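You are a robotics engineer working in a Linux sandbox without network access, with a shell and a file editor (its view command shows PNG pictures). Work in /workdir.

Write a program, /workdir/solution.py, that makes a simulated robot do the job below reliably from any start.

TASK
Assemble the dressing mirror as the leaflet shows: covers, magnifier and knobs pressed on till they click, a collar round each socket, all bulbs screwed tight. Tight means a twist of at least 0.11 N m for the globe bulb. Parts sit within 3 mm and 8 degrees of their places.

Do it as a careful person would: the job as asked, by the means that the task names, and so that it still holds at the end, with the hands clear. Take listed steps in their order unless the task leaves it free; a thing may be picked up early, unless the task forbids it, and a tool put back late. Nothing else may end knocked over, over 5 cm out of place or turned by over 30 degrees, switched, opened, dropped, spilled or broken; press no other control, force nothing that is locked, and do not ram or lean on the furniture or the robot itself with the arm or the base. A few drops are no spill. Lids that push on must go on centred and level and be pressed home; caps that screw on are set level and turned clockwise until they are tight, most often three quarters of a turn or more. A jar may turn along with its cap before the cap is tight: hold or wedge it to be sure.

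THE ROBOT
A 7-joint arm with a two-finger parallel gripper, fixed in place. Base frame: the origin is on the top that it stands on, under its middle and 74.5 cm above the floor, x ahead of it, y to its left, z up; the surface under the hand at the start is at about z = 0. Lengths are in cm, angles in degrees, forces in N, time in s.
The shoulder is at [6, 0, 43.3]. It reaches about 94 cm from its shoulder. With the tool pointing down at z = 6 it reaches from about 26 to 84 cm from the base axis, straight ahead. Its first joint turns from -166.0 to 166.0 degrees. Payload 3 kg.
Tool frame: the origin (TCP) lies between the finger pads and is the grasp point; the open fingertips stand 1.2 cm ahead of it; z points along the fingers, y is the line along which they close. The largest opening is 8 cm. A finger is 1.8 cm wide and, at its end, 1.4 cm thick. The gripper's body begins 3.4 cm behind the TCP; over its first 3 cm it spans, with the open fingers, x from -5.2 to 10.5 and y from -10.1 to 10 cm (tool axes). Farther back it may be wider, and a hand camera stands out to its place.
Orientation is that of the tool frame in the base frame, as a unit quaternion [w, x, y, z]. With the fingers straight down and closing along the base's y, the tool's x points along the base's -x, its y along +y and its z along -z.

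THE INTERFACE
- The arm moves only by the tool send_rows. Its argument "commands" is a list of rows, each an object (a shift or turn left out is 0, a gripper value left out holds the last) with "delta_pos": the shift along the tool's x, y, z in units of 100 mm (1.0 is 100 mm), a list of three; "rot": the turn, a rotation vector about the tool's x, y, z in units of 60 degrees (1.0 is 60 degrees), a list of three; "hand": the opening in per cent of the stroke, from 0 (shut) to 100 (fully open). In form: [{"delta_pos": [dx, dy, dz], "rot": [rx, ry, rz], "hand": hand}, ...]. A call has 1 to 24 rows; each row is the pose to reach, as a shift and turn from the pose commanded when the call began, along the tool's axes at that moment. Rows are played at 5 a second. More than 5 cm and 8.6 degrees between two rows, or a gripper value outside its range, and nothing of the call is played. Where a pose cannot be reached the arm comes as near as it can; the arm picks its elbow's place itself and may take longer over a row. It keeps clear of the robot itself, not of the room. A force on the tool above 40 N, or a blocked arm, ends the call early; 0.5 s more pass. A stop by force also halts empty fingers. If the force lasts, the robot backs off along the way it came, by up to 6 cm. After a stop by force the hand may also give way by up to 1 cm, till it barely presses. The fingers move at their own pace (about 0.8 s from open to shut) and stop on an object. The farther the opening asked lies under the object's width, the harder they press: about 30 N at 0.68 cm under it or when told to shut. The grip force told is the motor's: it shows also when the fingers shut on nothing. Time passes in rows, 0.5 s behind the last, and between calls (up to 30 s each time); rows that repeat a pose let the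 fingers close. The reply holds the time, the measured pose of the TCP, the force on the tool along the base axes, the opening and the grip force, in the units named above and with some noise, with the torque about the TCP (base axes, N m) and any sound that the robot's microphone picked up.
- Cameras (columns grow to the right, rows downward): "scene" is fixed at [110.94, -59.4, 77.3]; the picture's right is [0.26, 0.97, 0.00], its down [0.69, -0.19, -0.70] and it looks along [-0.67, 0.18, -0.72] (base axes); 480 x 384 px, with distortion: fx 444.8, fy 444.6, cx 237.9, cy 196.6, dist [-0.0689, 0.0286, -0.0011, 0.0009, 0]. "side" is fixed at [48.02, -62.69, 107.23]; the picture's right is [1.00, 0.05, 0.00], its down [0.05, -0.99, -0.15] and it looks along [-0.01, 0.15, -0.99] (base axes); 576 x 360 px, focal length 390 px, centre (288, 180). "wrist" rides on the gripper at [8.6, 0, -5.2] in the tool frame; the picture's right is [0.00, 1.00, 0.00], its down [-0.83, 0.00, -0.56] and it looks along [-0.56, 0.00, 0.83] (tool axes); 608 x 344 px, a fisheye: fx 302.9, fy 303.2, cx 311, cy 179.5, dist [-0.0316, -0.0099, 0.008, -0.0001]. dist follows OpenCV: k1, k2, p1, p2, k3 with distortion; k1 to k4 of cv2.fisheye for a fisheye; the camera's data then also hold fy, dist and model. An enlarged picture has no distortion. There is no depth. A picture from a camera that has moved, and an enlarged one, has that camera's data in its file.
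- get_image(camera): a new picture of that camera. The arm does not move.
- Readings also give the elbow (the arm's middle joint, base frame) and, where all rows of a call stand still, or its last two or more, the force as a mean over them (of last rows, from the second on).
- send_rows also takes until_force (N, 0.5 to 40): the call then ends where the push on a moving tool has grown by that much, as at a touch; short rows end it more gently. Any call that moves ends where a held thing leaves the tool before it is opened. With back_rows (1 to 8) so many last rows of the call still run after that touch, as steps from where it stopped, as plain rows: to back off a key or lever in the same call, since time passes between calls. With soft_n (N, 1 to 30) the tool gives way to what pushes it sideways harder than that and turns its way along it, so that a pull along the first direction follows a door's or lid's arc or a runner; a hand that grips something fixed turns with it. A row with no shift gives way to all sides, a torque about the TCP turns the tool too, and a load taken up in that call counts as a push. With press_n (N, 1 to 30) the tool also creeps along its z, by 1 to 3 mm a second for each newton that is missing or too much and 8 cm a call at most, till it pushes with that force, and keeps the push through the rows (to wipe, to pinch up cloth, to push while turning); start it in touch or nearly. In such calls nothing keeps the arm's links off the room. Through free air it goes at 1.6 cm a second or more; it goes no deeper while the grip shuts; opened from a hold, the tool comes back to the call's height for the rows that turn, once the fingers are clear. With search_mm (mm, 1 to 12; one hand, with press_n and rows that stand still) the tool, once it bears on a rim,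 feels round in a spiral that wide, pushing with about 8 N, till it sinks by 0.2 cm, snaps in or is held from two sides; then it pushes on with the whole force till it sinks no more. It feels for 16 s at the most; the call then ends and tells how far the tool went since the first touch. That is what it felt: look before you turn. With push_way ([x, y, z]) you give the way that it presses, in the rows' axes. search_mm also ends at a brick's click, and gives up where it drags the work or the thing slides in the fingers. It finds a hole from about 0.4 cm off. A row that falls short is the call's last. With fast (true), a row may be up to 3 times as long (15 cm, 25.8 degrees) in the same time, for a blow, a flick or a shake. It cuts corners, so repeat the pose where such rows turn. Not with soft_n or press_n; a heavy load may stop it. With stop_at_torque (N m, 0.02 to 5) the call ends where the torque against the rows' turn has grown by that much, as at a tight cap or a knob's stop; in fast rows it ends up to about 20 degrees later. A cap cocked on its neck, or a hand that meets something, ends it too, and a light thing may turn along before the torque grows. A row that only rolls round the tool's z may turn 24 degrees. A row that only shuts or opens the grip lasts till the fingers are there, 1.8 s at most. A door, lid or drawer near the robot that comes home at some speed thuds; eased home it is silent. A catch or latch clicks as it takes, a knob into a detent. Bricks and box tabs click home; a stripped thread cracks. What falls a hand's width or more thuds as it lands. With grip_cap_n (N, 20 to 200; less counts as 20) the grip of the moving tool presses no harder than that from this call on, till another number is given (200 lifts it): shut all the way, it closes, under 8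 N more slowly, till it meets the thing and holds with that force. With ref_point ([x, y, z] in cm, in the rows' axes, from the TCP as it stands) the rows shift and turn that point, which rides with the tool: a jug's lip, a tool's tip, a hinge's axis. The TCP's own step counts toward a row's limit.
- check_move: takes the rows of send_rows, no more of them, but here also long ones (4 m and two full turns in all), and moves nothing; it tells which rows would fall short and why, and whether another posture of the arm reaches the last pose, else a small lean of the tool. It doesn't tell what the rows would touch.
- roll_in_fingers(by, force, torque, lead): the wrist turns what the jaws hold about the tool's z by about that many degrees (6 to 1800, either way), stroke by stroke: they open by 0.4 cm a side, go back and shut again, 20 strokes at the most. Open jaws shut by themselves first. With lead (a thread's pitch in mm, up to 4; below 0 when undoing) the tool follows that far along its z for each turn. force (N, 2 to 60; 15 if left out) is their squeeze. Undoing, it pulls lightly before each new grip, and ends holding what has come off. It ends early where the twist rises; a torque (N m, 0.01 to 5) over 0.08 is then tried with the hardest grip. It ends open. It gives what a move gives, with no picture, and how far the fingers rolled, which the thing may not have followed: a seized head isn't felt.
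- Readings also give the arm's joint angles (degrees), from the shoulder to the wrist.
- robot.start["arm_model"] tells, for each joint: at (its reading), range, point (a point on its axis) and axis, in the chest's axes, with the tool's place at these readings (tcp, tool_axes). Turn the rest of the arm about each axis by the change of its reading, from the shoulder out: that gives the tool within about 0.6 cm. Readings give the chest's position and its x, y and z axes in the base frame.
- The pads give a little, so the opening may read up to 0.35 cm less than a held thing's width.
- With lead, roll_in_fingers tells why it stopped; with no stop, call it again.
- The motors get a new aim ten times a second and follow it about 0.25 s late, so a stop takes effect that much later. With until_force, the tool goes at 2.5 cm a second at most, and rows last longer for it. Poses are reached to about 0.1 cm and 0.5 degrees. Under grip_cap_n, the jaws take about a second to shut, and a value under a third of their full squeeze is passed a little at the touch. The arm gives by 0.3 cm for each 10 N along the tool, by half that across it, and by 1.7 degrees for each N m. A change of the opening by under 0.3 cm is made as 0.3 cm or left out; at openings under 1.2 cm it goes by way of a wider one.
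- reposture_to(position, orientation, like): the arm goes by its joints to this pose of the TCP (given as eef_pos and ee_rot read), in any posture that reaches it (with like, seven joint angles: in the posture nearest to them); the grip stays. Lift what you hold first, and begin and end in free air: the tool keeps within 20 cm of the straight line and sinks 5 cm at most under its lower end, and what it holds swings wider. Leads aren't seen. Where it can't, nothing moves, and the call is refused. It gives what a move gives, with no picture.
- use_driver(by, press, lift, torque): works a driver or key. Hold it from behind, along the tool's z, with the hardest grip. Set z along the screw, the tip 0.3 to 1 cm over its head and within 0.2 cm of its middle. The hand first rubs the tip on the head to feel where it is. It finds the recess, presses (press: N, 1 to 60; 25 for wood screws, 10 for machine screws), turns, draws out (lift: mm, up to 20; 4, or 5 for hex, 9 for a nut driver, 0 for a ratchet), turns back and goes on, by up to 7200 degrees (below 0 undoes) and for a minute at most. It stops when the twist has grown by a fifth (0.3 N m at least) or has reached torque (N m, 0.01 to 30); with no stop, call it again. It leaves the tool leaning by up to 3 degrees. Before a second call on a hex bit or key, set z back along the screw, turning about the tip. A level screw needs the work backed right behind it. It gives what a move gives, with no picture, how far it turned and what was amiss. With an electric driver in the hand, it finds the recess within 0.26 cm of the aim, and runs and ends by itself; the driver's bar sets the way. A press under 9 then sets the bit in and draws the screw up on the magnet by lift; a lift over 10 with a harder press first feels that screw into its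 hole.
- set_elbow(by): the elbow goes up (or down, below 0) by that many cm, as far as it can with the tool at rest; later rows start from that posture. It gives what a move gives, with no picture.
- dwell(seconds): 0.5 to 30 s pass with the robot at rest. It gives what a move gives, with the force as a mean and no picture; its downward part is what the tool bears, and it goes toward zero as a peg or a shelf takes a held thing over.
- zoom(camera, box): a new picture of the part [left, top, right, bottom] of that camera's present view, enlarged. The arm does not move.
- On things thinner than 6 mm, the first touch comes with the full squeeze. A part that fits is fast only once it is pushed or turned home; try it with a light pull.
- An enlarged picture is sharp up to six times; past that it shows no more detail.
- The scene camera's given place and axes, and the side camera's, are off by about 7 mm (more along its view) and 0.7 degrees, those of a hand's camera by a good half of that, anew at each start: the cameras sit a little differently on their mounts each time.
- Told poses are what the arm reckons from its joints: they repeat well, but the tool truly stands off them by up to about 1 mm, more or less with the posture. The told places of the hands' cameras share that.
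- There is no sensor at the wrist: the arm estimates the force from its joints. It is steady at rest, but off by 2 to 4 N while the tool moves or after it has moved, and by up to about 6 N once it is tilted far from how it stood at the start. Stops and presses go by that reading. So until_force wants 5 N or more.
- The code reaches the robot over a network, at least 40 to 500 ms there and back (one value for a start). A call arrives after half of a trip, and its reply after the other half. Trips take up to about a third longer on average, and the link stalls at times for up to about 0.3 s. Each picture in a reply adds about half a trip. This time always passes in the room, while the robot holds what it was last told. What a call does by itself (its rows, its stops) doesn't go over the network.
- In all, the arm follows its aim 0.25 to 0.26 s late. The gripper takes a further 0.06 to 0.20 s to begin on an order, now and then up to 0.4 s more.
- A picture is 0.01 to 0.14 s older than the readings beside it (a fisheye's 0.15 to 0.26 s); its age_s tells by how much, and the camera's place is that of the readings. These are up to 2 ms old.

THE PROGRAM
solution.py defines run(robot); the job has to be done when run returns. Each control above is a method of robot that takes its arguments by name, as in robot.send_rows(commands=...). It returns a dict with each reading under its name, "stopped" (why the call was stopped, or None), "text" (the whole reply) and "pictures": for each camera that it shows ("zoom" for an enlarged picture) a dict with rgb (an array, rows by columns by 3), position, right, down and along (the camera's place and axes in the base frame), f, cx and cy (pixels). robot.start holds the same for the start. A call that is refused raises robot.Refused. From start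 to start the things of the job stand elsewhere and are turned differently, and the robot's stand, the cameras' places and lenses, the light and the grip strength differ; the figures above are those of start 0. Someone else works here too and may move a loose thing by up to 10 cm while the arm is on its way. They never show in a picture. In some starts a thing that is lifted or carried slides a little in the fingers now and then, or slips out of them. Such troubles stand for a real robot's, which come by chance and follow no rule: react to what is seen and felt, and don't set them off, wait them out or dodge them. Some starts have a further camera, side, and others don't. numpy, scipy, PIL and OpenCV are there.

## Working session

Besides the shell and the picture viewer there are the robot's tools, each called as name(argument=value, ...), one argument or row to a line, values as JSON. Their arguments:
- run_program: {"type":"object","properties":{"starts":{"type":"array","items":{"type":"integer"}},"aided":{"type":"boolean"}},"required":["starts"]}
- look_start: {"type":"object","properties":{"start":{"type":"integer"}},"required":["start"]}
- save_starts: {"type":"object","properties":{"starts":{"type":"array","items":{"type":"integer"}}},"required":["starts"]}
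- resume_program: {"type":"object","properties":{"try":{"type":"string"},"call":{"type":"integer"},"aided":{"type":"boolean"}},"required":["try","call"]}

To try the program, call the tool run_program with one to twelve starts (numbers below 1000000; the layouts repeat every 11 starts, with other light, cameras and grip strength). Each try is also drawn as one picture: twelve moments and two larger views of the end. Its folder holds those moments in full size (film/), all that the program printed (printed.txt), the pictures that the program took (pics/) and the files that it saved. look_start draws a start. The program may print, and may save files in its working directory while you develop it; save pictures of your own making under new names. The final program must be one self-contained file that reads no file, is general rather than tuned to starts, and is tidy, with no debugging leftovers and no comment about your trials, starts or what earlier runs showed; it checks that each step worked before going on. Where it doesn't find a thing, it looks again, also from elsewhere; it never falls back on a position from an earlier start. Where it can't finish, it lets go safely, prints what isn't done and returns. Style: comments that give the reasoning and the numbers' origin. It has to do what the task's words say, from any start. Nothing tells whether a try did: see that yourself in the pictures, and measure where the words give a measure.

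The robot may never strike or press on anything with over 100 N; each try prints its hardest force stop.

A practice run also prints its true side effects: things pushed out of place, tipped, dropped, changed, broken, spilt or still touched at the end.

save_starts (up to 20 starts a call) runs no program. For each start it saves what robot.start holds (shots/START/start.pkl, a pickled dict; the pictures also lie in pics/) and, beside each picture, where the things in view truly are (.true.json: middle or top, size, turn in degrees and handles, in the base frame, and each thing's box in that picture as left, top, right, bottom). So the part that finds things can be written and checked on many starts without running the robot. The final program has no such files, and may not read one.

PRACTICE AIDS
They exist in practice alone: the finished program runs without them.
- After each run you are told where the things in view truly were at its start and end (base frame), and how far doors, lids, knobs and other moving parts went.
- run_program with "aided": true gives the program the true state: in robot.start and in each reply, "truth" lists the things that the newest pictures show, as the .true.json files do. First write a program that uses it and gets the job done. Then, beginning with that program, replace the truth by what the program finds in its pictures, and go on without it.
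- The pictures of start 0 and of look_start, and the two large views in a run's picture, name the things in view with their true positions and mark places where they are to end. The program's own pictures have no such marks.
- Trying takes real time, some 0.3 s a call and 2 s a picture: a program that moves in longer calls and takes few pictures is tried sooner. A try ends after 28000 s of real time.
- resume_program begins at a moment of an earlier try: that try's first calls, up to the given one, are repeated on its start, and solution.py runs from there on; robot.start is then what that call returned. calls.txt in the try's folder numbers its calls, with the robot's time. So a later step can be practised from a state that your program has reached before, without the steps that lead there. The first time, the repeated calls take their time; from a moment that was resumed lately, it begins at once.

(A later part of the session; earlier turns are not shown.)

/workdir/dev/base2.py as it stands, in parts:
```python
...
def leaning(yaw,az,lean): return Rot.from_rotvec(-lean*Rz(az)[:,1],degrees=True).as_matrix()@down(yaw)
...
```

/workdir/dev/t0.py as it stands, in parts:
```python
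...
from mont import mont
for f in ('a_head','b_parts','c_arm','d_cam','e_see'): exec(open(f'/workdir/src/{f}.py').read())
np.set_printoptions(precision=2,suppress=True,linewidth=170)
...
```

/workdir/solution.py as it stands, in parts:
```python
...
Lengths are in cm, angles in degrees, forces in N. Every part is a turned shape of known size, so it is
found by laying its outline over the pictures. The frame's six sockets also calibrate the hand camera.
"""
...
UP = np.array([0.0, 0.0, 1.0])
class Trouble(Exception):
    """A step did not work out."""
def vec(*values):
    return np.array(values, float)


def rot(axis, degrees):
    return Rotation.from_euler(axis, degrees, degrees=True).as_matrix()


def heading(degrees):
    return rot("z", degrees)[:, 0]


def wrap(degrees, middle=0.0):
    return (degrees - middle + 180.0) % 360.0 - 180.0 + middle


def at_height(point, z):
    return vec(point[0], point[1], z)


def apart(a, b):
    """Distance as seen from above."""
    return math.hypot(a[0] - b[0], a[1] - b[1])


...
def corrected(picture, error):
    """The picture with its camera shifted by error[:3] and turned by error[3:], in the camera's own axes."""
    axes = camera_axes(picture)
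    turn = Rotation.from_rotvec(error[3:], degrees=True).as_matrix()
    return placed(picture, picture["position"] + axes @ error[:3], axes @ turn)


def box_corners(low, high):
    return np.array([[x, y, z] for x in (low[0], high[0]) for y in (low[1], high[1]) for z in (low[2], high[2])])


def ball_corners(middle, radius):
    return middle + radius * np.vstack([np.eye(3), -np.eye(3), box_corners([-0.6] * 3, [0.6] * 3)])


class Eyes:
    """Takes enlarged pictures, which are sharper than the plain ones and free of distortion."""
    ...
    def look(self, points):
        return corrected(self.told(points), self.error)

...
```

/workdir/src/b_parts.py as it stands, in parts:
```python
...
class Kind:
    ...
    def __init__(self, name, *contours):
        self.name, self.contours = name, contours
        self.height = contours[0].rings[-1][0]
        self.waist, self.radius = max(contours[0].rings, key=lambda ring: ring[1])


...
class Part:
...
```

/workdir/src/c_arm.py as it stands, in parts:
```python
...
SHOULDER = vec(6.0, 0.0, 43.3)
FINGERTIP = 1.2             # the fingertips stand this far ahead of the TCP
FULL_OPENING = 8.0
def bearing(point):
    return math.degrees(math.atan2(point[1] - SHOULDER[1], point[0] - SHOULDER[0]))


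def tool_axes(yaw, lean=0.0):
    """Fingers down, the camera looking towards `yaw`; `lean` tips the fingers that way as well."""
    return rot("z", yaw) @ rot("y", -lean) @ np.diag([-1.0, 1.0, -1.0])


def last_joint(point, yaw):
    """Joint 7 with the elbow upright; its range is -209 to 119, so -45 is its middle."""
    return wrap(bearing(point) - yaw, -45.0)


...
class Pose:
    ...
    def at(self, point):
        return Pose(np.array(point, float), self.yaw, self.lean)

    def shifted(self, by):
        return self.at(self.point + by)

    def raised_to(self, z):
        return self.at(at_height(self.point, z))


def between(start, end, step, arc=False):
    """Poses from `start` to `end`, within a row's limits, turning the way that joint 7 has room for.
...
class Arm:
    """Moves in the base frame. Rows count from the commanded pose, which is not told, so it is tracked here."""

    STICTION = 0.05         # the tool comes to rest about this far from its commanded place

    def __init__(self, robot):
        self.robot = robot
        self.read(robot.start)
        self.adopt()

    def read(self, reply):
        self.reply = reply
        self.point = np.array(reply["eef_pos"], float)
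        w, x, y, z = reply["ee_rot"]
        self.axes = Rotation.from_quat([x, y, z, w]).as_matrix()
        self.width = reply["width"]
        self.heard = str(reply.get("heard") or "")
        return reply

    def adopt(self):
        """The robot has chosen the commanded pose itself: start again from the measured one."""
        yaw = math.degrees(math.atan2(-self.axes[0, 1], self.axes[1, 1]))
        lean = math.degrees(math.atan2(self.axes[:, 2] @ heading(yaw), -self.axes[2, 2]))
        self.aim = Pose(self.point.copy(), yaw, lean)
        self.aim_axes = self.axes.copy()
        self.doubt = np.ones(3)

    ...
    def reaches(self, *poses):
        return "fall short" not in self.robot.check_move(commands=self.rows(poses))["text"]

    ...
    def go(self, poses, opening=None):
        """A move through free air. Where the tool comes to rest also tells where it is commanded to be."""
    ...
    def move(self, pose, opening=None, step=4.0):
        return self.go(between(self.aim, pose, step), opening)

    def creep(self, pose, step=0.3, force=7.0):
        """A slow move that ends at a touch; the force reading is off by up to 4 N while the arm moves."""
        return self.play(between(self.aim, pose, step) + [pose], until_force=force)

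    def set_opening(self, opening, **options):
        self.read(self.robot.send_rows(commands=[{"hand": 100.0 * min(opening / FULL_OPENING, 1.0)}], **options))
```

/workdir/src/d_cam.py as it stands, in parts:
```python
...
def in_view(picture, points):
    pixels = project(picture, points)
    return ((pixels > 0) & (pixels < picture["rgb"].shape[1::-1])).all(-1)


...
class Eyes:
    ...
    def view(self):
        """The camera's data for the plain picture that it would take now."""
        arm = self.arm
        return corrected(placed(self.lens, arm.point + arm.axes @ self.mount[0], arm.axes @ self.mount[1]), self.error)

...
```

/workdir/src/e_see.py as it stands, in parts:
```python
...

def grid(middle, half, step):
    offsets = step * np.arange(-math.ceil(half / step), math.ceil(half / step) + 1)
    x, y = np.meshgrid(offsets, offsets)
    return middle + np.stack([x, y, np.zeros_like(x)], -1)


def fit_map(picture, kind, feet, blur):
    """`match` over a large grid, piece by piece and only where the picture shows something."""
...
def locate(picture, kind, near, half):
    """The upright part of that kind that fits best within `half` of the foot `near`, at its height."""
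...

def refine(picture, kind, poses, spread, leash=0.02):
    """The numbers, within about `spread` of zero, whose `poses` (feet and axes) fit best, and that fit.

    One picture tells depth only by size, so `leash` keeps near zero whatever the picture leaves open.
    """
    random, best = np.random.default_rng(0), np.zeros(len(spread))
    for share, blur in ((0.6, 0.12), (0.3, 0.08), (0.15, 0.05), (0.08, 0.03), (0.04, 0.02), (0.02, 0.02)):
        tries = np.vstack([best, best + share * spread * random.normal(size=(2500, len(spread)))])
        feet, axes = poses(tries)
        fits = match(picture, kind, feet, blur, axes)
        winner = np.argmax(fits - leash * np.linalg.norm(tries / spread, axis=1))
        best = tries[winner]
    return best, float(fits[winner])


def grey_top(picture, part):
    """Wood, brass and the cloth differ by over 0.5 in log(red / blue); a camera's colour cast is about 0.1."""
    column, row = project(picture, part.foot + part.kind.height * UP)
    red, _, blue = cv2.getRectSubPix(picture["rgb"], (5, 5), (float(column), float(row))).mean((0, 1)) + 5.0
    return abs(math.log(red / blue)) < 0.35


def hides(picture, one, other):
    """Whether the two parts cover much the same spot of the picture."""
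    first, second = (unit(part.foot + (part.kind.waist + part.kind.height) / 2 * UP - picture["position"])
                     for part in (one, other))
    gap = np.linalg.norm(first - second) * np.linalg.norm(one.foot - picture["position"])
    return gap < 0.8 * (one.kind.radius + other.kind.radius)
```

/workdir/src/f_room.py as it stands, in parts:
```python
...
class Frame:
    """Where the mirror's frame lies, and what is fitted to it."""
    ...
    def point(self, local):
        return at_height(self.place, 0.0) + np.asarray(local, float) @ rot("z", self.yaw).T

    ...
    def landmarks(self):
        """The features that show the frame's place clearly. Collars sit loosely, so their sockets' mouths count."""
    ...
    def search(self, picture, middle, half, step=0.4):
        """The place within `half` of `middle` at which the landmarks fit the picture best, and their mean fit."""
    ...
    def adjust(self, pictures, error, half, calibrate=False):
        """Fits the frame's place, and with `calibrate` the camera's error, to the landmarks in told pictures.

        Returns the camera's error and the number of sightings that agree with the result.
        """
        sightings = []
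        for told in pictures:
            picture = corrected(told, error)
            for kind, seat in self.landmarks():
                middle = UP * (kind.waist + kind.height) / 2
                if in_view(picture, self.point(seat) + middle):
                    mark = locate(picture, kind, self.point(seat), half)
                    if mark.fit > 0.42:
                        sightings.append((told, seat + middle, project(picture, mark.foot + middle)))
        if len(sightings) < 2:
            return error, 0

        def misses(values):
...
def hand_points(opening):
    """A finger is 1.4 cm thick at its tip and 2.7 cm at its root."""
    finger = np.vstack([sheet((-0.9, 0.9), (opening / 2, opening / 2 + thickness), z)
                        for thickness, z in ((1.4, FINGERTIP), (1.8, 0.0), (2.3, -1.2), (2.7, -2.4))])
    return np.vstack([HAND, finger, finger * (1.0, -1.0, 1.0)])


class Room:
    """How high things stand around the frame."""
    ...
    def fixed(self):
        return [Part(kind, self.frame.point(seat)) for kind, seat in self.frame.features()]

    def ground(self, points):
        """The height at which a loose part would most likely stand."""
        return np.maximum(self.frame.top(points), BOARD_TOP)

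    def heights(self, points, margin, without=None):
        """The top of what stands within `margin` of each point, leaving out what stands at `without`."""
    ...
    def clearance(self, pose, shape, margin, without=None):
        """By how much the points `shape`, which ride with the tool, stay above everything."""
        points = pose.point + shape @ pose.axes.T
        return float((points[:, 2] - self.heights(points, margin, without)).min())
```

```bash
cd /workdir && python3 - <<'E'
s=open('src/e_see.py').read()
s=s.replace('''def grid(middle, half, step):
    offsets = step * np.arange(-math.ceil(half / step), math.ceil(half / step) + 1)
    x, y = np.meshgrid(offsets, offsets)
    return middle + np.stack([x, y, np.zeros_like(x)], -1)
''','''def grid(middle, half, step, yaw=0.0):
    count = math.ceil(half / step - 1e-6)
    x, y = np.meshgrid(*[step * np.arange(-count, count + 1)] * 2)
    return middle + np.stack([x, y, np.zeros_like(x)], -1) @ rot("z", yaw).T
''')
s=s.replace('''def refine(picture''','''def candidates(picture, kind, feet):
    """The upright parts of that kind that the picture seems to show on a grid of feet 0.2 cm apart."""
    fits = fit_map(picture, kind, feet, 0.1)
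    peaks = (fits == cv2.dilate(fits, np.ones((9, 9), np.uint8))) & (fits > 0.2)
    parts = [locate(picture, kind, foot, 0.2) for foot in feet[peaks][np.argsort(-fits[peaks])[:10]]]
    return [part for part in parts if part.fit > 0.28 and (kind in (COLLAR, MAGNIFIER) or grey_top(picture, part))]


def refine(picture''')
open('src/e_see.py','w').write(s)
s=open('src/c_arm.py').read()
s=s.replace('''        self.heard = str(reply.get("heard") or "")
''','''        self.snapped |= "snap" in str(reply.get("heard"))
''').replace('''        self.robot = robot
        self.read(robot.start)''','''        self.robot = robot
        self.snapped = False        # whether a snap was heard since this was last cleared
        self.read(robot.start)''').replace('''        self.reply = reply
''','')
s=s.replace('''    def set_opening(''','''    def press(self, force, **options):
        """Pushes straight down for about a second. The commanded pose then lies deeper by the arm's give."""
        down = (self.aim_axes.T @ -UP).tolist()
        self.read(self.robot.send_rows(commands=[{}] * 6, press_n=force, push_way=down, **options))
        self.aim = self.aim.at(self.point - self.GIVE * force * UP)
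        self.doubt = np.ones(3)

    def set_opening(''').replace('''commanded place
''','''commanded place
    GIVE = 0.03             # cm for each newton along the tool
''')
open('src/c_arm.py','w').write(s)
E
cat > src/g_job.py <<'E'


# ------------------------------------------------------------------------------------------ the job

@dataclass
class Grip:
    """How a part sits in the fingers."""
    kind: Kind
    foot: np.ndarray        # in the tool's axes
    lean: float             # the tool's lean at which the part stands upright

    @classmethod
    def planned(cls, kind, lean):
        if kind is BULB:    # by the globe's middle; leaning, nearer the pads' ends, which adds reach
            return cls(kind, vec(0.3, 0.0, 0.5) * lean / 40.0 - GLOBE_HEIGHT * tool_axes(0.0, lean).T @ UP, lean)
        # Low on its side, but so that the fingertips stay off the frame when it is pressed home.
        return cls(kind, vec(0.0, 0.0, FINGERTIP + (0.35 if kind is COVER else 0.45)), lean)

    def pose(self, foot, yaw):
        """The tool's pose that stands the part upright at `foot`."""
        return Pose(foot - tool_axes(yaw, self.lean) @ self.foot, yaw, self.lean)

    def points(self):
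        """The part's underside in the tool's axes."""
        rings = ((0.0, 0.7),) + GLOBE_RINGS[:7:3] if self.kind is BULB else ((0.0, self.kind.radius),)
        points = np.array([radius * heading(turn) + height * UP for height, radius in rings for turn in range(0, 360, 30)])
        return self.foot + points @ tool_axes(0.0, self.lean)


class Job:
    ATTEMPTS = 6
    TURNS = (0, 90, -90, 45, -45, 135, -135, 20, -20, 70, -70, 110, -110, 160, -160, 180)    # from the frame's yaw
    INNER, OUTER = 33.0, 75.0       # between these radii round the shoulder the upright hand is free at any height used

    def __init__(self, robot):
        self.robot = robot
        self.arm = Arm(robot)
        self.eyes = Eyes(robot, self.arm)
        self.frame = Frame()
        self.room = None
        self.grip = None
        self.mistaken = []          # parts that a survey showed and a closer look did not

    # ---- moving

    def yaws(self, point):
        """Yaws for the hand at that point, the handiest first, that leave joint 7 well inside its range."""
        return [self.frame.yaw + turn for turn in self.TURNS if -172 < last_joint(point, self.frame.yaw + turn) < 92]

    def route(self, goal, opening=None):
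        """Up, across and down, as low as is clear: what slips out of the fingers should not fall far."""
        start = self.arm.aim
        stops = [start, goal]
        if apart(start.point, goal.point) > 8.0 or abs(wrap(start.yaw - goal.yaw)) > 10.0:
            # The hand has no room to turn beside the robot's stand.
            stops[1:1] = [pose.shifted(heading(bearing(pose.point)) * (self.INNER - apart(pose.point, SHOULDER)))
                          for pose in stops if apart(pose.point, SHOULDER) < self.INNER]
        shape = hand_points(max(opening or 0.0, self.arm.width))
        if self.grip:
            shape = np.vstack([shape, self.grip.points()])
        legs = list(zip(stops, stops[1:]))
        floor = max(pose.point[2] - self.room.clearance(pose, shape, 1.0)
                    for leg in legs for pose in [leg[0]] + between(*leg, 1.5, arc=True)) + 0.9
        stops = [pose.raised_to(max(pose.point[2], floor)) for pose in stops]
        poses = between(start, stops[0], 3.0) + stops[:1]
        for leg in zip(stops, stops[1:]):
            poses += between(*leg, 4.0, arc=True)
        return poses + stops[-1:] + between(stops[-1], goal, 2.0)

    def travel(self, goal, opening=None):
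        if self.arm.go(self.route(goal, opening), opening):
            raise Trouble("the arm was stopped on its way")

    def can_travel(self, goal, *onward):
        """Whether the arm reaches all of the way to `goal`, and the poses `onward` from there."""
        poses = self.route(goal)
        return self.arm.reaches(*poses[::-math.ceil(len(poses) / 18)][::-1], *onward)

    def over(self, point, z, yaw):
        """The upright hand over the point, or as near to that as it reaches."""
        short = max(apart(point, SHOULDER) - self.OUTER, 0.0)
        return Pose(at_height(point - short * heading(bearing(point)), z), yaw)

    def overlook(self, spot):
        """Goes where the camera, which sees from straight down to 50 degrees ahead, has 16 cm round the spot in view."""
        for back in (8.0, 14.0):
            for yaw in self.yaws(spot):
                pose = self.over(spot - back * heading(yaw), 26.0, yaw)
                if self.room.clearance(pose, hand_points(FULL_OPENING), 2.0) > 2.0 and self.can_travel(pose):
                    self.travel(pose, None if self.grip else FULL_OPENING)
                    return True
        return False

    # ---- looking

    def frame_guesses(self):
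        """Places for the frame: from the fixed cameras first, then from a sweep with the hand camera."""
        for camera in ("scene", "side"):
            if camera in self.robot.start["pictures"]:
                yield self.frame.search(dict(self.robot.start["pictures"][camera]), vec(20.0, 0.0, 0.0), 70.0)
        for turn in (0, -35, 35, -70, 70, -105, 105):
            spot = at_height(SHOULDER + 55.0 * heading(turn), 0.0)
            self.arm.go(between(self.arm.aim, self.arm.aim.raised_to(40.0), 4.0))
            self.arm.go(between(self.arm.aim, Pose(spot - 12.0 * heading(turn) + 40.0 * UP, turn), 4.0, arc=True))
            yield self.frame.search(self.eyes.look(ball_corners(spot, 30.0)), spot, 25.0)

    def refind_frame(self, half):
        """Looks for the frame from above, up to `half` from where it was thought to be."""
        middle = self.frame.point((0.0, 0.0, FRAME_TOP))
        if not self.overlook(middle):
            return False
        told = self.eyes.told(ball_corners(middle, 14.0 + half))
        fit, place = self.frame.search(corrected(told, self.eyes.error), middle, half)
        if fit < 0.35:
            return False
        self.frame.place = place
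        return self.frame.adjust([told], self.eyes.error, 1.0)[1] >= 4

    def frame_picture(self):
        marks = self.frame.point([seat for _, seat in self.frame.landmarks()])
        shown = marks[in_view(self.eyes.view(), marks + UP)]
        return self.eyes.told(np.vstack([ball_corners(mark + UP, 2.5) for mark in (shown if len(shown) else marks)]))

    def find_frame(self):
        # The hand may start just over the leaflet.
        self.arm.move(self.arm.aim.raised_to(max(self.arm.point[2], 35.0)), FULL_OPENING)
        for fit, place in self.frame_guesses():
            if fit > 0.33:
                self.frame.place = place
                self.room = Room(self.frame)
                self.arm.go(between(self.arm.aim, Pose(self.frame.point((-8.0, 0.0, 35.0)), place[2]), 4.0, arc=True))
                if self.refind_frame(14.0):
                    return
        raise Trouble("the frame was not found")

    def calibrate(self):
        """Views with the hand turned opposite ways part the camera's error from the frame's place."""
        pictures = [self.frame_picture()]
        for x, y, z, turn in ((0, -3, 18, 90), (10.5, 0, 12, 0), (0, 3, 15, -90), (-10.5, 0, 12, 0)):
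            pose = Pose(self.frame.point((x, y, z)), self.frame.yaw + turn)
            if pose.yaw in self.yaws(pose.point) and self.can_travel(pose):
                self.travel(pose)
                pictures.append(self.frame_picture())
        error = self.eyes.error
        for half in (1.4, 0.4):
            error, agreeing = self.frame.adjust(pictures, error, half, calibrate=True)
        if agreeing < 16:
            raise Trouble("the views of the frame do not agree")
        self.eyes.error = error

    def missing(self, kind):
        return [seat for seat in STEPS[kind][1] if (kind, seat) not in self.frame.fitted]

    def survey(self, spot):
        """Renews the list of loose parts within 16 cm of the spot, from four enlarged pictures."""
        if not self.overlook(spot):
            return
        room, yaw, seen = self.room, self.arm.aim.yaw, []
        for turn in (45, 135, 225, 315):
            middle = at_height(spot + 11.3 * heading(yaw + turn), BOARD_TOP)
            picture = self.eyes.look(middle + box_corners((-10.5, -10.5, 0.0), (10.5, 10.5, 6.0)) @ rot("z", yaw).T)
            feet = grid(middle, 8.4, 0.2, yaw)
            feet[..., 2] = room.ground(feet)
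            seen += [part for kind in STEPS if self.missing(kind) for part in candidates(picture, kind, feet)]
        room.loose = [part for part in room.loose if np.abs((part.foot - spot) @ rot("z", yaw))[:2].max() > 16.0]
        # A collar's hole looks like a knob or a cover, so the kinds that are surest claim their spots first.
        for kind in (MAGNIFIER, COLLAR, KNOB, BULB, COVER):
            for part in sorted((part for part in seen if part.kind is kind), key=lambda part: -part.fit):
                if not (any(hides(picture, part, other) for other in room.loose + room.fixed())
                        or any(other.kind is kind and apart(part.foot, other.foot) < 0.8 for other in self.mistaken)):
                    room.loose.append(part)
            surplus = sorted((part for part in room.loose if part.kind is kind), key=lambda part: -part.fit)
            room.loose = [part for part in room.loose if part not in surplus[len(self.missing(kind)):]]
        room.holes += [part.foot for part in room.loose if part.kind is BULB]

    def find(self, kind):
        """The next loose part of that kind; bulbs nearest first, so that the leaning hand has room behind it."""
        ends = [(28.0, 0.0), (-28.0, 0.0)][::1 if kind is BULB else -1]
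        around = [(0.0, 0.0)] + [(x, y) for y in (-24.0, 20.0) for x in (ends[0][0], 0.0, ends[1][0])] + [(1.8 * ends[0][0], 0.0)]
        spots = [self.frame.point((x, y, 0.0)) for x, y in ends[:1] + around + ends[1:]]
        while not any(part.kind is kind for part in self.room.loose):
            if not spots:
                raise Trouble(f"no loose {kind.name} is to be seen")
            self.survey(spots.pop(0))
        return min((part for part in self.room.loose if part.kind is kind),
                   key=lambda part: apart(part.foot, SHOULDER) if kind is BULB else -part.fit)

    def close_up(self, part):
        """The part measured from near by. Its size in the picture tells which surface it stands on."""
        picture = self.eyes.look(ball_corners(part.foot + part.kind.waist * UP, part.kind.radius + 2.5))
        levels = [part.foot[2]] if part.foot[2] > BOARD_TOP or part.kind is BULB else [BOARD_TOP, TABLE_TOP]
        return max((locate(picture, part.kind, at_height(part.foot, z), 1.5) for z in levels), key=lambda found: found.fit)

    def check_grip(self):
        """Measures how the part now sits in the fingers: it may have slid or turned between the pads."""
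        grip, arm = self.grip, self.arm
        kind, pivot = (BARE_BULB, GLOBE_HEIGHT) if grip.kind is BULB else (grip.kind, grip.kind.height * 0.7)
        middle = grip.foot + pivot * tool_axes(0.0, grip.lean).T @ UP

        def in_tool(values):
            """Feet and axes for shifts along the tool's x and z, and turns about its y and x."""
            lean, roll = np.radians(grip.lean + values[:, 2]), np.radians(values[:, 3])
            axes = np.stack([-np.sin(lean) * np.cos(roll), np.sin(roll), -np.cos(lean) * np.cos(roll)], 1)
            return vec(middle[0], 0.0, middle[2]) + values[:, :2] @ np.eye(3)[::2] - pivot * axes, axes

        def in_room(values):
            feet, axes = in_tool(values)
            return arm.point + feet @ arm.axes.T, axes @ arm.axes.T

        picture = self.eyes.look(ball_corners(arm.point + arm.axes @ (middle + grip.foot) / 2, kind.radius + kind.height / 2 + 1))
        values, fit = refine(picture, kind, in_room, vec(0.5, 0.5, 12.0, 5.0 if kind is BARE_BULB else 0.1))
        self.note_grip(picture, values, fit)
        if kind is BARE_BULB or np.hypot(*values[:2]) > 0.2 or abs(values[2]) > 6.0:
            self.grip = Grip(grip.kind, in_tool(values[None])[0][0], grip.lean + values[2])

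    def note_grip(self, *_):
        pass

    # ---- picking up and letting go

    def plan_grasp(self, part, opening):
        """A grip and a yaw with room for the fingers; a bulb beyond the upright hand's reach is taken leaning."""
        out = bearing(part.foot)
        options = [(0.0, yaw) for yaw in self.yaws(part.foot) if apart(part.foot, SHOULDER) < 78.0]
        if part.kind is BULB:
            options += [(lean, out + turn) for lean in (15.0, 25.0, 33.0, 40.0) for turn in (0.0, 12.0, -12.0)]
        for spare in (1.0, 0.0):        # the stretched arm is coarse, so keep a little reach in hand if possible
            for lean, yaw in options:
                grip = Grip.planned(part.kind, lean)
                pose = grip.pose(part.foot, yaw)
                if (self.room.clearance(pose, hand_points(opening), 0.3, without=part.foot) > 0.1
                        and self.can_travel(self.over(part.foot, part.foot[2] + part.kind.height + 6.0, yaw),
                                            pose.shifted(5.0 * UP), pose.shifted(spare * heading(out)), pose)):
                    return grip, yaw
        raise Trouble(f"the fingers cannot get at the {part.kind.name}")

    def fetch(self, kind):
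        arm, opening = self.arm, 2 * kind.radius + 1.2
        part = self.find(kind)
        grip, yaw = self.plan_grasp(part, opening)
        self.travel(self.over(part.foot, part.foot[2] + kind.height + 6.0, yaw), FULL_OPENING)
        found = self.close_up(part)
        if found.fit < 0.33:
            self.room.loose.remove(part)
            self.mistaken.append(part)
            self.survey(part.foot)
            raise Trouble(f"the {kind.name} is not where it was seen")
        part.foot = found.foot
        pose = grip.pose(part.foot, yaw)
        self.travel(pose.shifted((kind.height - kind.waist + 3.0) * UP), opening)
        if arm.creep(pose, step=0.5):
            raise Trouble(f"the fingers met something beside the {kind.name}")
        self.room.loose.remove(part)
        arm.set_opening(0.0, grip_cap_n=25 if kind is BULB else 40)
        self.grip = Grip(kind, arm.axes.T @ (part.foot - arm.point) * (1.0, 0.0, 1.0), grip.lean)
        self.source = part.foot
        if not self.holding() or arm.move(arm.aim.shifted(3.0 * UP), step=0.75) or not self.holding():
            raise Trouble(f"the {kind.name} is not in the fingers")

    def holding(self):
        """The pads give, so the opening reads 0.1 to 0.2 cm under the part's width."""
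        return self.grip is not None and -0.4 < self.arm.width - 2 * self.grip.kind.radius < 0.1

    def release(self):
        """Opens just enough to leave the part alone."""
        self.arm.set_opening(2 * self.grip.kind.radius + 1.0)
        self.grip = None

    def rise(self, by=6.0):
        self.arm.move(self.arm.aim.shifted(by * UP), step=2.0)

    def let_go(self):
        """After a mishap: stands a held part back where it came from, and lifts the hand clear."""
        if self.holding():
            kind, pose = self.grip.kind, self.grip.pose(self.source, self.arm.aim.yaw)
            self.travel(pose.shifted(3.0 * UP))
            self.arm.creep(pose.shifted(-0.3 * UP))
            self.release()
            self.room.loose.append(Part(kind, self.source))
        elif self.grip:
            self.grip = None
            self.arm.set_opening(min(self.arm.width + 1.0, FULL_OPENING))
            self.rise()
            self.survey(self.arm.point)
        self.rise()

    # ---- fitting

    def place_yaw(self, seat):
        foot, shape = self.frame.point(seat), hand_points(2 * self.grip.kind.radius + 1.0)
        for yaw in self.yaws(foot):
            pose = self.grip.pose(foot, yaw)
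            if self.room.clearance(pose, shape, 0.25, without=foot) > 0.15 and self.can_travel(pose.shifted(5.0 * UP), pose):
                return yaw
        raise Trouble(f"there is no room for the fingers at the {self.grip.kind.name}'s place")

    def line_up(self, seat):
        """Brings the held part just over its peg, measuring both on the spot. Returns the pose that seats it."""
        peg = STEPS[self.grip.kind][0]
        yaw = self.place_yaw(seat)
        for _ in range(3):
            self.travel(Pose(self.frame.point(seat) + (4.5 + np.linalg.norm(self.grip.foot)) * UP, yaw))
            if self.frame.adjust([self.frame_picture()], self.eyes.error, 0.6)[1] >= 2:
                break
            if not self.refind_frame(14.0):
                raise Trouble("the frame is not where it was")
            yaw = self.place_yaw(seat)
        else:
            raise Trouble("the frame's landmarks do not show")
        self.travel(self.grip.pose(self.frame.point(seat) + 3.5 * UP, yaw))
        self.check_grip()
        pose = self.grip.pose(self.frame.point(seat), yaw)
        if self.arm.move(pose.shifted((peg.height + 0.6) * UP), step=0.8):
            raise Trouble("the arm was stopped over the frame")
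        return pose

    def put(self, seat):
        """Lowers the held part onto its peg, and presses it till it clicks if it is one of those that do."""
        arm, kind = self.arm, self.grip.kind
        peg = STEPS[kind][0]
        pose = self.line_up(seat)
        arm.snapped = False
        if arm.creep(pose.shifted(-0.15 * UP), step=0.25, force=6.0) not in ("", "touch"):
            raise Trouble(f"the {kind.name} was stopped short of its place")
        if arm.point[2] - pose.point[2] > peg.height - 0.3:         # it stands on the rim
            arm.press(10.0, search_mm=4)
            if arm.point[2] - pose.point[2] > peg.height - 0.3 and not arm.snapped:
                self.rise(3.0)
                raise Trouble(f"the {kind.name} does not go onto the {peg.name}")
        if kind not in (COLLAR, BULB):
            # Push fits take up to about 25 N, and the force reading may be 4 N off.
            for force in (15.0, 23.0, 30.0):
                if not arm.snapped:
                    arm.press(force)
            if not arm.snapped:
                self.rise(3.0)
                raise Trouble(f"the {kind.name} does not click")
        self.release()

    def screw(self, seat):
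        """Turns a bulb that stands in its socket till it is tight."""
        arm = self.arm
        # With the fingers open round the globe, the hand can come upright about its middle.
        globe = at_height(self.frame.point(seat), self.globe_height)
        if arm.move(Pose(globe, arm.aim.yaw), step=0.5):
            raise Trouble("the hand was stopped at the bulb")
        for _ in range(3):
            # The thread's pitch is 2.8 mm and it takes three turns. The torque asked is well over the 0.11 N m
            # needed because its reading is only good to 0.08.
            reply = arm.read(self.robot.roll_in_fingers(by=1300, force=15, torque=0.3, lead=2.8))
            arm.adopt()
            if "torque asked" in (reply["stopped"] or ""):
                return
        raise Trouble("the bulb does not get tight")

    def inspect(self, kind, seat):
        """Whether a part of that kind is seen within 3 mm of the seat."""
        foot = self.frame.point(seat)
        self.travel(Pose(foot + (kind.height + 6.0) * UP, self.arm.aim.yaw), FULL_OPENING)
        picture = self.eyes.look(ball_corners(foot + kind.waist * UP, kind.radius + 2.0))
        found = locate(picture, kind, foot, 0.8)
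        self.note_seat(found, foot)
        return found.fit > 0.3 and apart(found.foot, foot) < 0.3

    def note_seat(self, *_):
        pass

    def fit(self, kind, seat):
        for _ in range(self.ATTEMPTS):
            try:
                self.fetch(kind)
                self.put(seat)
                self.frame.fitted.add((kind, seat))
                if kind is BULB:
                    self.globe_height = 8.76
                    self.screw(seat)
                self.rise()
                if self.inspect(kind, seat):
                    return
                raise Trouble(f"the {kind.name} is not in its place")
            except Trouble as trouble:
                print(f"Trying again: {trouble}.")
                self.frame.fitted.discard((kind, seat))
                self.let_go()
        raise Trouble(f"a {kind.name} could not be fitted")

    def assemble(self):
        self.find_frame()
        self.calibrate()
        for x in (28.0, -28.0):     # the bulbs' tray lies off one end of the frame, the small parts off the other
            self.survey(self.frame.point((x, 0.0, 0.0)))
        for kind in STEPS:
            for seat in self.missing(kind):
                self.fit(kind, seat)


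def run(robot):
    job = Job(robot)
    try:
        job.assemble()
    except (Trouble, robot.Refused) as trouble:
        print(f"Stopped: {trouble}.")
    job.rise(12.0)
    left = [f"{len(job.missing(kind))} x {kind.name}" for kind in STEPS if job.missing(kind)]
    print("Not fitted: " + ", ".join(left) if left else "The mirror is assembled.")
E
cat > dev/log.py <<'E'


# ---- development log (not part of the final program)
import pickle, time, traceback
np.set_printoptions(precision=2, suppress=True, linewidth=200)
LOG = open("log.txt", "w"); KEPT = []; LAST = {}
def log(*a):
    print(f"{LAST.get('t', 0):6.1f} #{LAST.get('n', 0)}", *a, file=LOG, flush=True)
def keep(tag, picture, **more):
    p = {k: v for k, v in picture.items() if k not in ("edges", "rgb")}
    KEPT.append(dict(p, jpg=cv2.imencode(".png", picture["rgb"])[1].tobytes(), tag=tag, t=LAST.get("t"), **more))
class Spy:
    def __init__(s, robot): s.r = robot; s.start = robot.start; s.Refused = robot.Refused
    def __getattr__(s, name):
        def call(**kw):
            out = getattr(s.r, name)(**kw); LAST["n"] = LAST.get("n", 0) + 1
            if "t" in out: LAST["t"] = out["t"]
            if "joint angles" in out: LAST["r"] = out
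            opts = {k: v for k, v in kw.items() if k not in ("commands", "push_way", "box", "camera")}
            if name == "check_move":
                if "fall short" in out["text"]: log("   check:", out["text"][:110].replace("\n", " "))
            elif name != "zoom" and (opts or out.get("stopped") or out.get("heard") or "out of reach" in out["text"]):
                log("   ", name[:4], opts, "p", np.array(out["eef_pos"]), "F", np.array(out["force"]), "w", out["width"], "ff", out["finger_force"],
                    out.get("heard") or "", (out.get("stopped") or "")[:150], "SHORT" if "out of reach" in out["text"] else "",
                    out["text"][-420:].replace("\n", " | ") if name == "roll_in_fingers" or "search_mm" in kw else "")
            return out
        return call
def wrap_method(cls, name, after):
    old = getattr(cls, name)
    def new(self, *a, **k):
        out = old(self, *a, **k); after(self, out, *a, **k); return out
    setattr(cls, name, new)
wrap_method(Frame, "search", lambda s, o, *a, **k: log("search", round(o[0], 2), o[1]))
wrap_method(Frame, "adjust", lambda s, o, p, *a, **k: log("adjust", s.place, o[1], o[0] if k else ""))
wrap_method(Job, "survey", lambda s, o, spot: log("survey", spot[:2], " ".join(f"{p.kind.name[:3]}({p.foot[0]:.1f},{p.foot[1]:.1f},{p.foot[2]:.1f}){p.fit:.2f}" for p in s.room.loose)))
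wrap_method(Job, "close_up", lambda s, o, p: log("close", p.kind.name, o.foot, round(o.fit, 2), "moved", (o.foot - p.foot)))
wrap_method(Job, "plan_grasp", lambda s, o, p, *a: log("PLAN", p.kind.name, "r", round(apart(p.foot, SHOULDER), 1), "lean", o[0].lean, "turn", round(o[1] - s.frame.yaw)))
wrap_method(Job, "fetch", lambda s, o, k: log("held", s.grip.foot, "joints", np.round(LAST["r"]["joint angles"])))
wrap_method(Job, "line_up", lambda s, o, seat: log("lined", seat, "turn", round(o.yaw - s.frame.yaw), "lean", round(o.lean, 1), "seat pose", o.point, "off", (s.arm.point - o.point)[:2], "joints", np.round(LAST["r"]["joint angles"])))
def note_grip(s, picture, values, fit):
    log("grip", values, round(fit, 2)); keep("grip", picture, kind=s.grip.kind.name, foot=s.grip.foot, lean=s.grip.lean, point=s.arm.point, axes=s.arm.axes, values=values)
Job.note_grip = note_grip
Job.note_seat = lambda s, found, foot: log("seated", found.kind.name, (found.foot - foot)[:2], round(found.fit, 2))
_print = print
def print(*a, **k):
    _print(*a, **k)
    if "file" not in k: log("PRINT", *a)
_run = run
def run(robot):
    t0 = time.time()
    try:
        _run(Spy(robot))
    except Exception:
        print(traceback.format_exc()[-900:])
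    pickle.dump(KEPT, open("kept.pkl", "wb"))
    print("real", round(time.time() - t0), "sim", LAST.get("t"))
E
cat > build.sh <<'E'
#!/bin/bash
# usage: build.sh [extra dev files]
cd /workdir && cat src/*.py "$@" > solution.py && python3 -c "import ast;ast.parse(open('solution.py').read())" && wc -l solution.py
E
chmod +x build.sh
cat > dev/nobulb.py <<'E'
_fit = Job.fit
Job.fit = lambda s, kind, seat: None if kind is BULB else _fit(s, kind, seat)
E
./build.sh dev/log.py dev/nobulb.py; python3 -c "
exec(open('solution.py').read().split('# ---- development')[0])
print(tool_axes(0,20).T@UP, [-np.sin(np.radians(20)),0,-np.cos(np.radians(20))], len(HAND), len(hand_points(5)), BULB.waist,BULB.radius,BULB.height, COVER.waist)"
```

```text
1074 solution.py
[-0.34202014  0.         -0.93969262] [np.float64(-0.3420201433256687), 0, np.float64(-0.9396926207859084)] 408 536 5.05 2.25 7.3 0.0
```

```bash
cd /workdir && python3 - <<'E'
import re
s=open('src/b_parts.py').read()
s=s.replace('''        self.height = contours[0].rings[-1][0]
        self.waist, self.radius = max(contours[0].rings, key=lambda ring: ring[1])
''','''        heights, radii = zip(*contours[0].rings)
        self.height, self.middle, self.radius = heights[-1], (heights[0] + heights[-1]) / 2, max(radii)
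''')
open('src/b_parts.py','w').write(s)
for f in ('e_see','f_room','g_job'):
    s=open(f'src/{f}.py').read()
    s=s.replace('(part.kind.waist + part.kind.height) / 2','part.kind.middle').replace('UP * (kind.waist + kind.height) / 2','kind.middle * UP').replace('.waist','.middle')
    open(f'src/{f}.py','w').write(s)
E
./build.sh dev/log.py dev/nobulb.py
```

```text
1074 solution.py
```

run_program(
  starts=[0,3],
)

```text
start 0: the program ran to its end; ended at 375 s after 153 calls; force stops 0; side effects: none; picture: runs/011_start0/film.png
truly, at the start (base frame, cm): dressing mirror frame middle [43.2, -38.5, 2.3], turned 0.0 degrees; socket collar middle [8.5, -36.3, 1.6], turned 0.0 degrees; socket collar middle [16.0, -36.3, 1.6], turned 0.0 degrees; socket collar middle [23.5, -36.3, 1.6], turned 0.0 degrees; socket collar middle [8.5, -29.7, 1.6], turned 0.0 degrees; socket collar middle [16.0, -29.7, 1.6], turned 0.0 degrees; socket collar middle [23.5, -29.7, 1.6], turned 0.0 degrees; globe bulb middle [65.5, -45.9, 4.5], turned -13.0 degrees; globe bulb middle [75.2, -48.0, 4.5], turned -13.0 degrees; globe bulb middle [67.2, -38.1, 4.5], turned -13.0 degrees; globe bulb middle [77.0, -40.2, 4.5], turned -13.0 degrees; globe bulb middle [68.9, -30.3, 4.5], turned -13.0 degrees; globe bulb middle [78.7, -32.4, 4.5], turned -13.0 degrees; dimmer knob middle [7.0, -42.7, 1.6], turned 0.0 degrees; dimmer knob middle [12.5, -42.7, 1.6], turned 0.0 degrees; screw cover middle [9.0, -48.0, 1.4], turned 0.0 degrees
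truly, at the end (base frame, cm): dressing mirror frame middle [43.3, -38.5, 2.3], turned 0.0 degrees; socket collar middle [8.3, -36.7, 1.6], turned 1.0 degrees; socket collar middle [15.7, -36.6, 1.6], turned 1.0 degrees; socket collar middle [23.2, -36.5, 1.6], turned 1.0 degrees; socket collar middle [8.2, -30.1, 1.6], turned 1.0 degrees; socket collar middle [15.7, -30.0, 1.6], turned 1.0 degrees; socket collar middle [23.1, -29.9, 1.6], turned 1.0 degrees; globe bulb middle [65.5, -45.9, 4.5], turned -13.0 degrees; globe bulb middle [75.2, -48.0, 4.5], turned -13.0 degrees; globe bulb middle [67.2, -38.1, 4.5], turned -13.0 degrees; globe bulb middle [77.0, -40.2, 4.5], turned -13.0 degrees; globe bulb middle [68.9, -30.3, 4.5], turned -13.0 degrees; globe bulb middle [78.7, -32.4, 4.5], turned -13.0 degrees; dimmer knob middle [6.9, -43.1, 1.6], turned 1.0 degrees; dimmer knob middle [12.4, -43.0, 1.6], turned 1.0 degrees; screw cover middle [4.4, -46.4, 1.4], turned 75.0 degrees
Trying again: the cover is not in its place.
Trying again: the cover does not go onto the stud.
Trying again: the cover does not go onto the stud.
Trying again: the cover does not go onto the stud.
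Trying again: the cover does not go onto the stud.
Trying again: the cover does not go onto the stud.
Stopped: a cover could not be fitted.
Not fitted: 2 x cover, 1 x magnifier, 2 x knob, 6 x collar, 6 x bulb
real 650 sim 375.0

start 3: the program ran to its end; ended at 106 s after 93 calls; force stops 0; side effects: none; picture: runs/011_start3/film.png
truly, at the start (base frame, cm): dressing mirror frame middle [51.0, 18.9, 2.3], turned 48.0 degrees; socket collar middle [31.0, -11.4, 1.6], turned 43.0 degrees; socket collar middle [36.5, -6.3, 1.6], turned 43.0 degrees; socket collar middle [42.0, -1.2, 1.6], turned 43.0 degrees; socket collar middle [26.5, -6.6, 1.6], turned 43.0 degrees; socket collar middle [32.0, -1.5, 1.6], turned 43.0 degrees; socket collar middle [37.5, 3.6, 1.6], turned 43.0 degrees; globe bulb middle [75.3, 24.3, 4.5], turned 47.0 degrees; globe bulb middle [82.1, 31.7, 4.5], turned 47.0 degrees; globe bulb middle [69.4, 29.8, 4.5], turned 47.0 degrees; globe bulb middle [76.2, 37.1, 4.5], turned 47.0 degrees; globe bulb middle [63.5, 35.2, 4.5], turned 47.0 degrees; globe bulb middle [70.3, 42.5, 4.5], turned 47.0 degrees; dimmer knob middle [34.3, -17.2, 1.6], turned 43.0 degrees; dimmer knob middle [38.3, -13.4, 1.6], turned 43.0 degrees; screw cover middle [39.3, -19.7, 1.4], turned 43.0 degrees
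truly, at the end (base frame, cm): dressing mirror frame middle [51.0, 18.9, 2.3], turned 48.0 degrees; socket collar middle [31.0, -11.4, 1.6], turned 43.0 degrees; socket collar middle [36.5, -6.3, 1.6], turned 43.0 degrees; socket collar middle [42.0, -1.2, 1.6], turned 43.0 degrees; socket collar middle [26.5, -6.6, 1.6], turned 43.0 degrees; socket collar middle [32.0, -1.5, 1.6], turned 43.0 degrees; socket collar middle [37.5, 3.6, 1.6], turned 43.0 degrees; globe bulb middle [75.3, 24.3, 4.5], turned 47.0 degrees; globe bulb middle [82.1, 31.7, 4.5], turned 47.0 degrees; globe bulb middle [69.4, 29.8, 4.5], turned 47.0 degrees; globe bulb middle [76.2, 37.1, 4.5], turned 47.0 degrees; globe bulb middle [63.5, 35.2, 4.5], turned 47.0 degrees; globe bulb middle [70.3, 42.5, 4.5], turned 47.0 degrees; dimmer knob middle [34.3, -17.2, 1.6], turned 43.0 degrees; dimmer knob middle [38.3, -13.4, 1.6], turned 43.0 degrees; screw cover middle [39.3, -19.7, 1.4], turned 43.0 degrees
Trying again: the cover is not where it was seen.
Trying again: the cover is not where it was seen.
Trying again: the cover is not where it was seen.
Trying again: the cover is not where it was seen.
Trying again: the fingers cannot get at the cover.
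Trying again: the fingers cannot get at the cover.
Stopped: a cover could not be fitted.
Not fitted: 2 x cover, 1 x magnifier, 2 x knob, 6 x collar, 6 x bulb
real 150 sim 105.8
```

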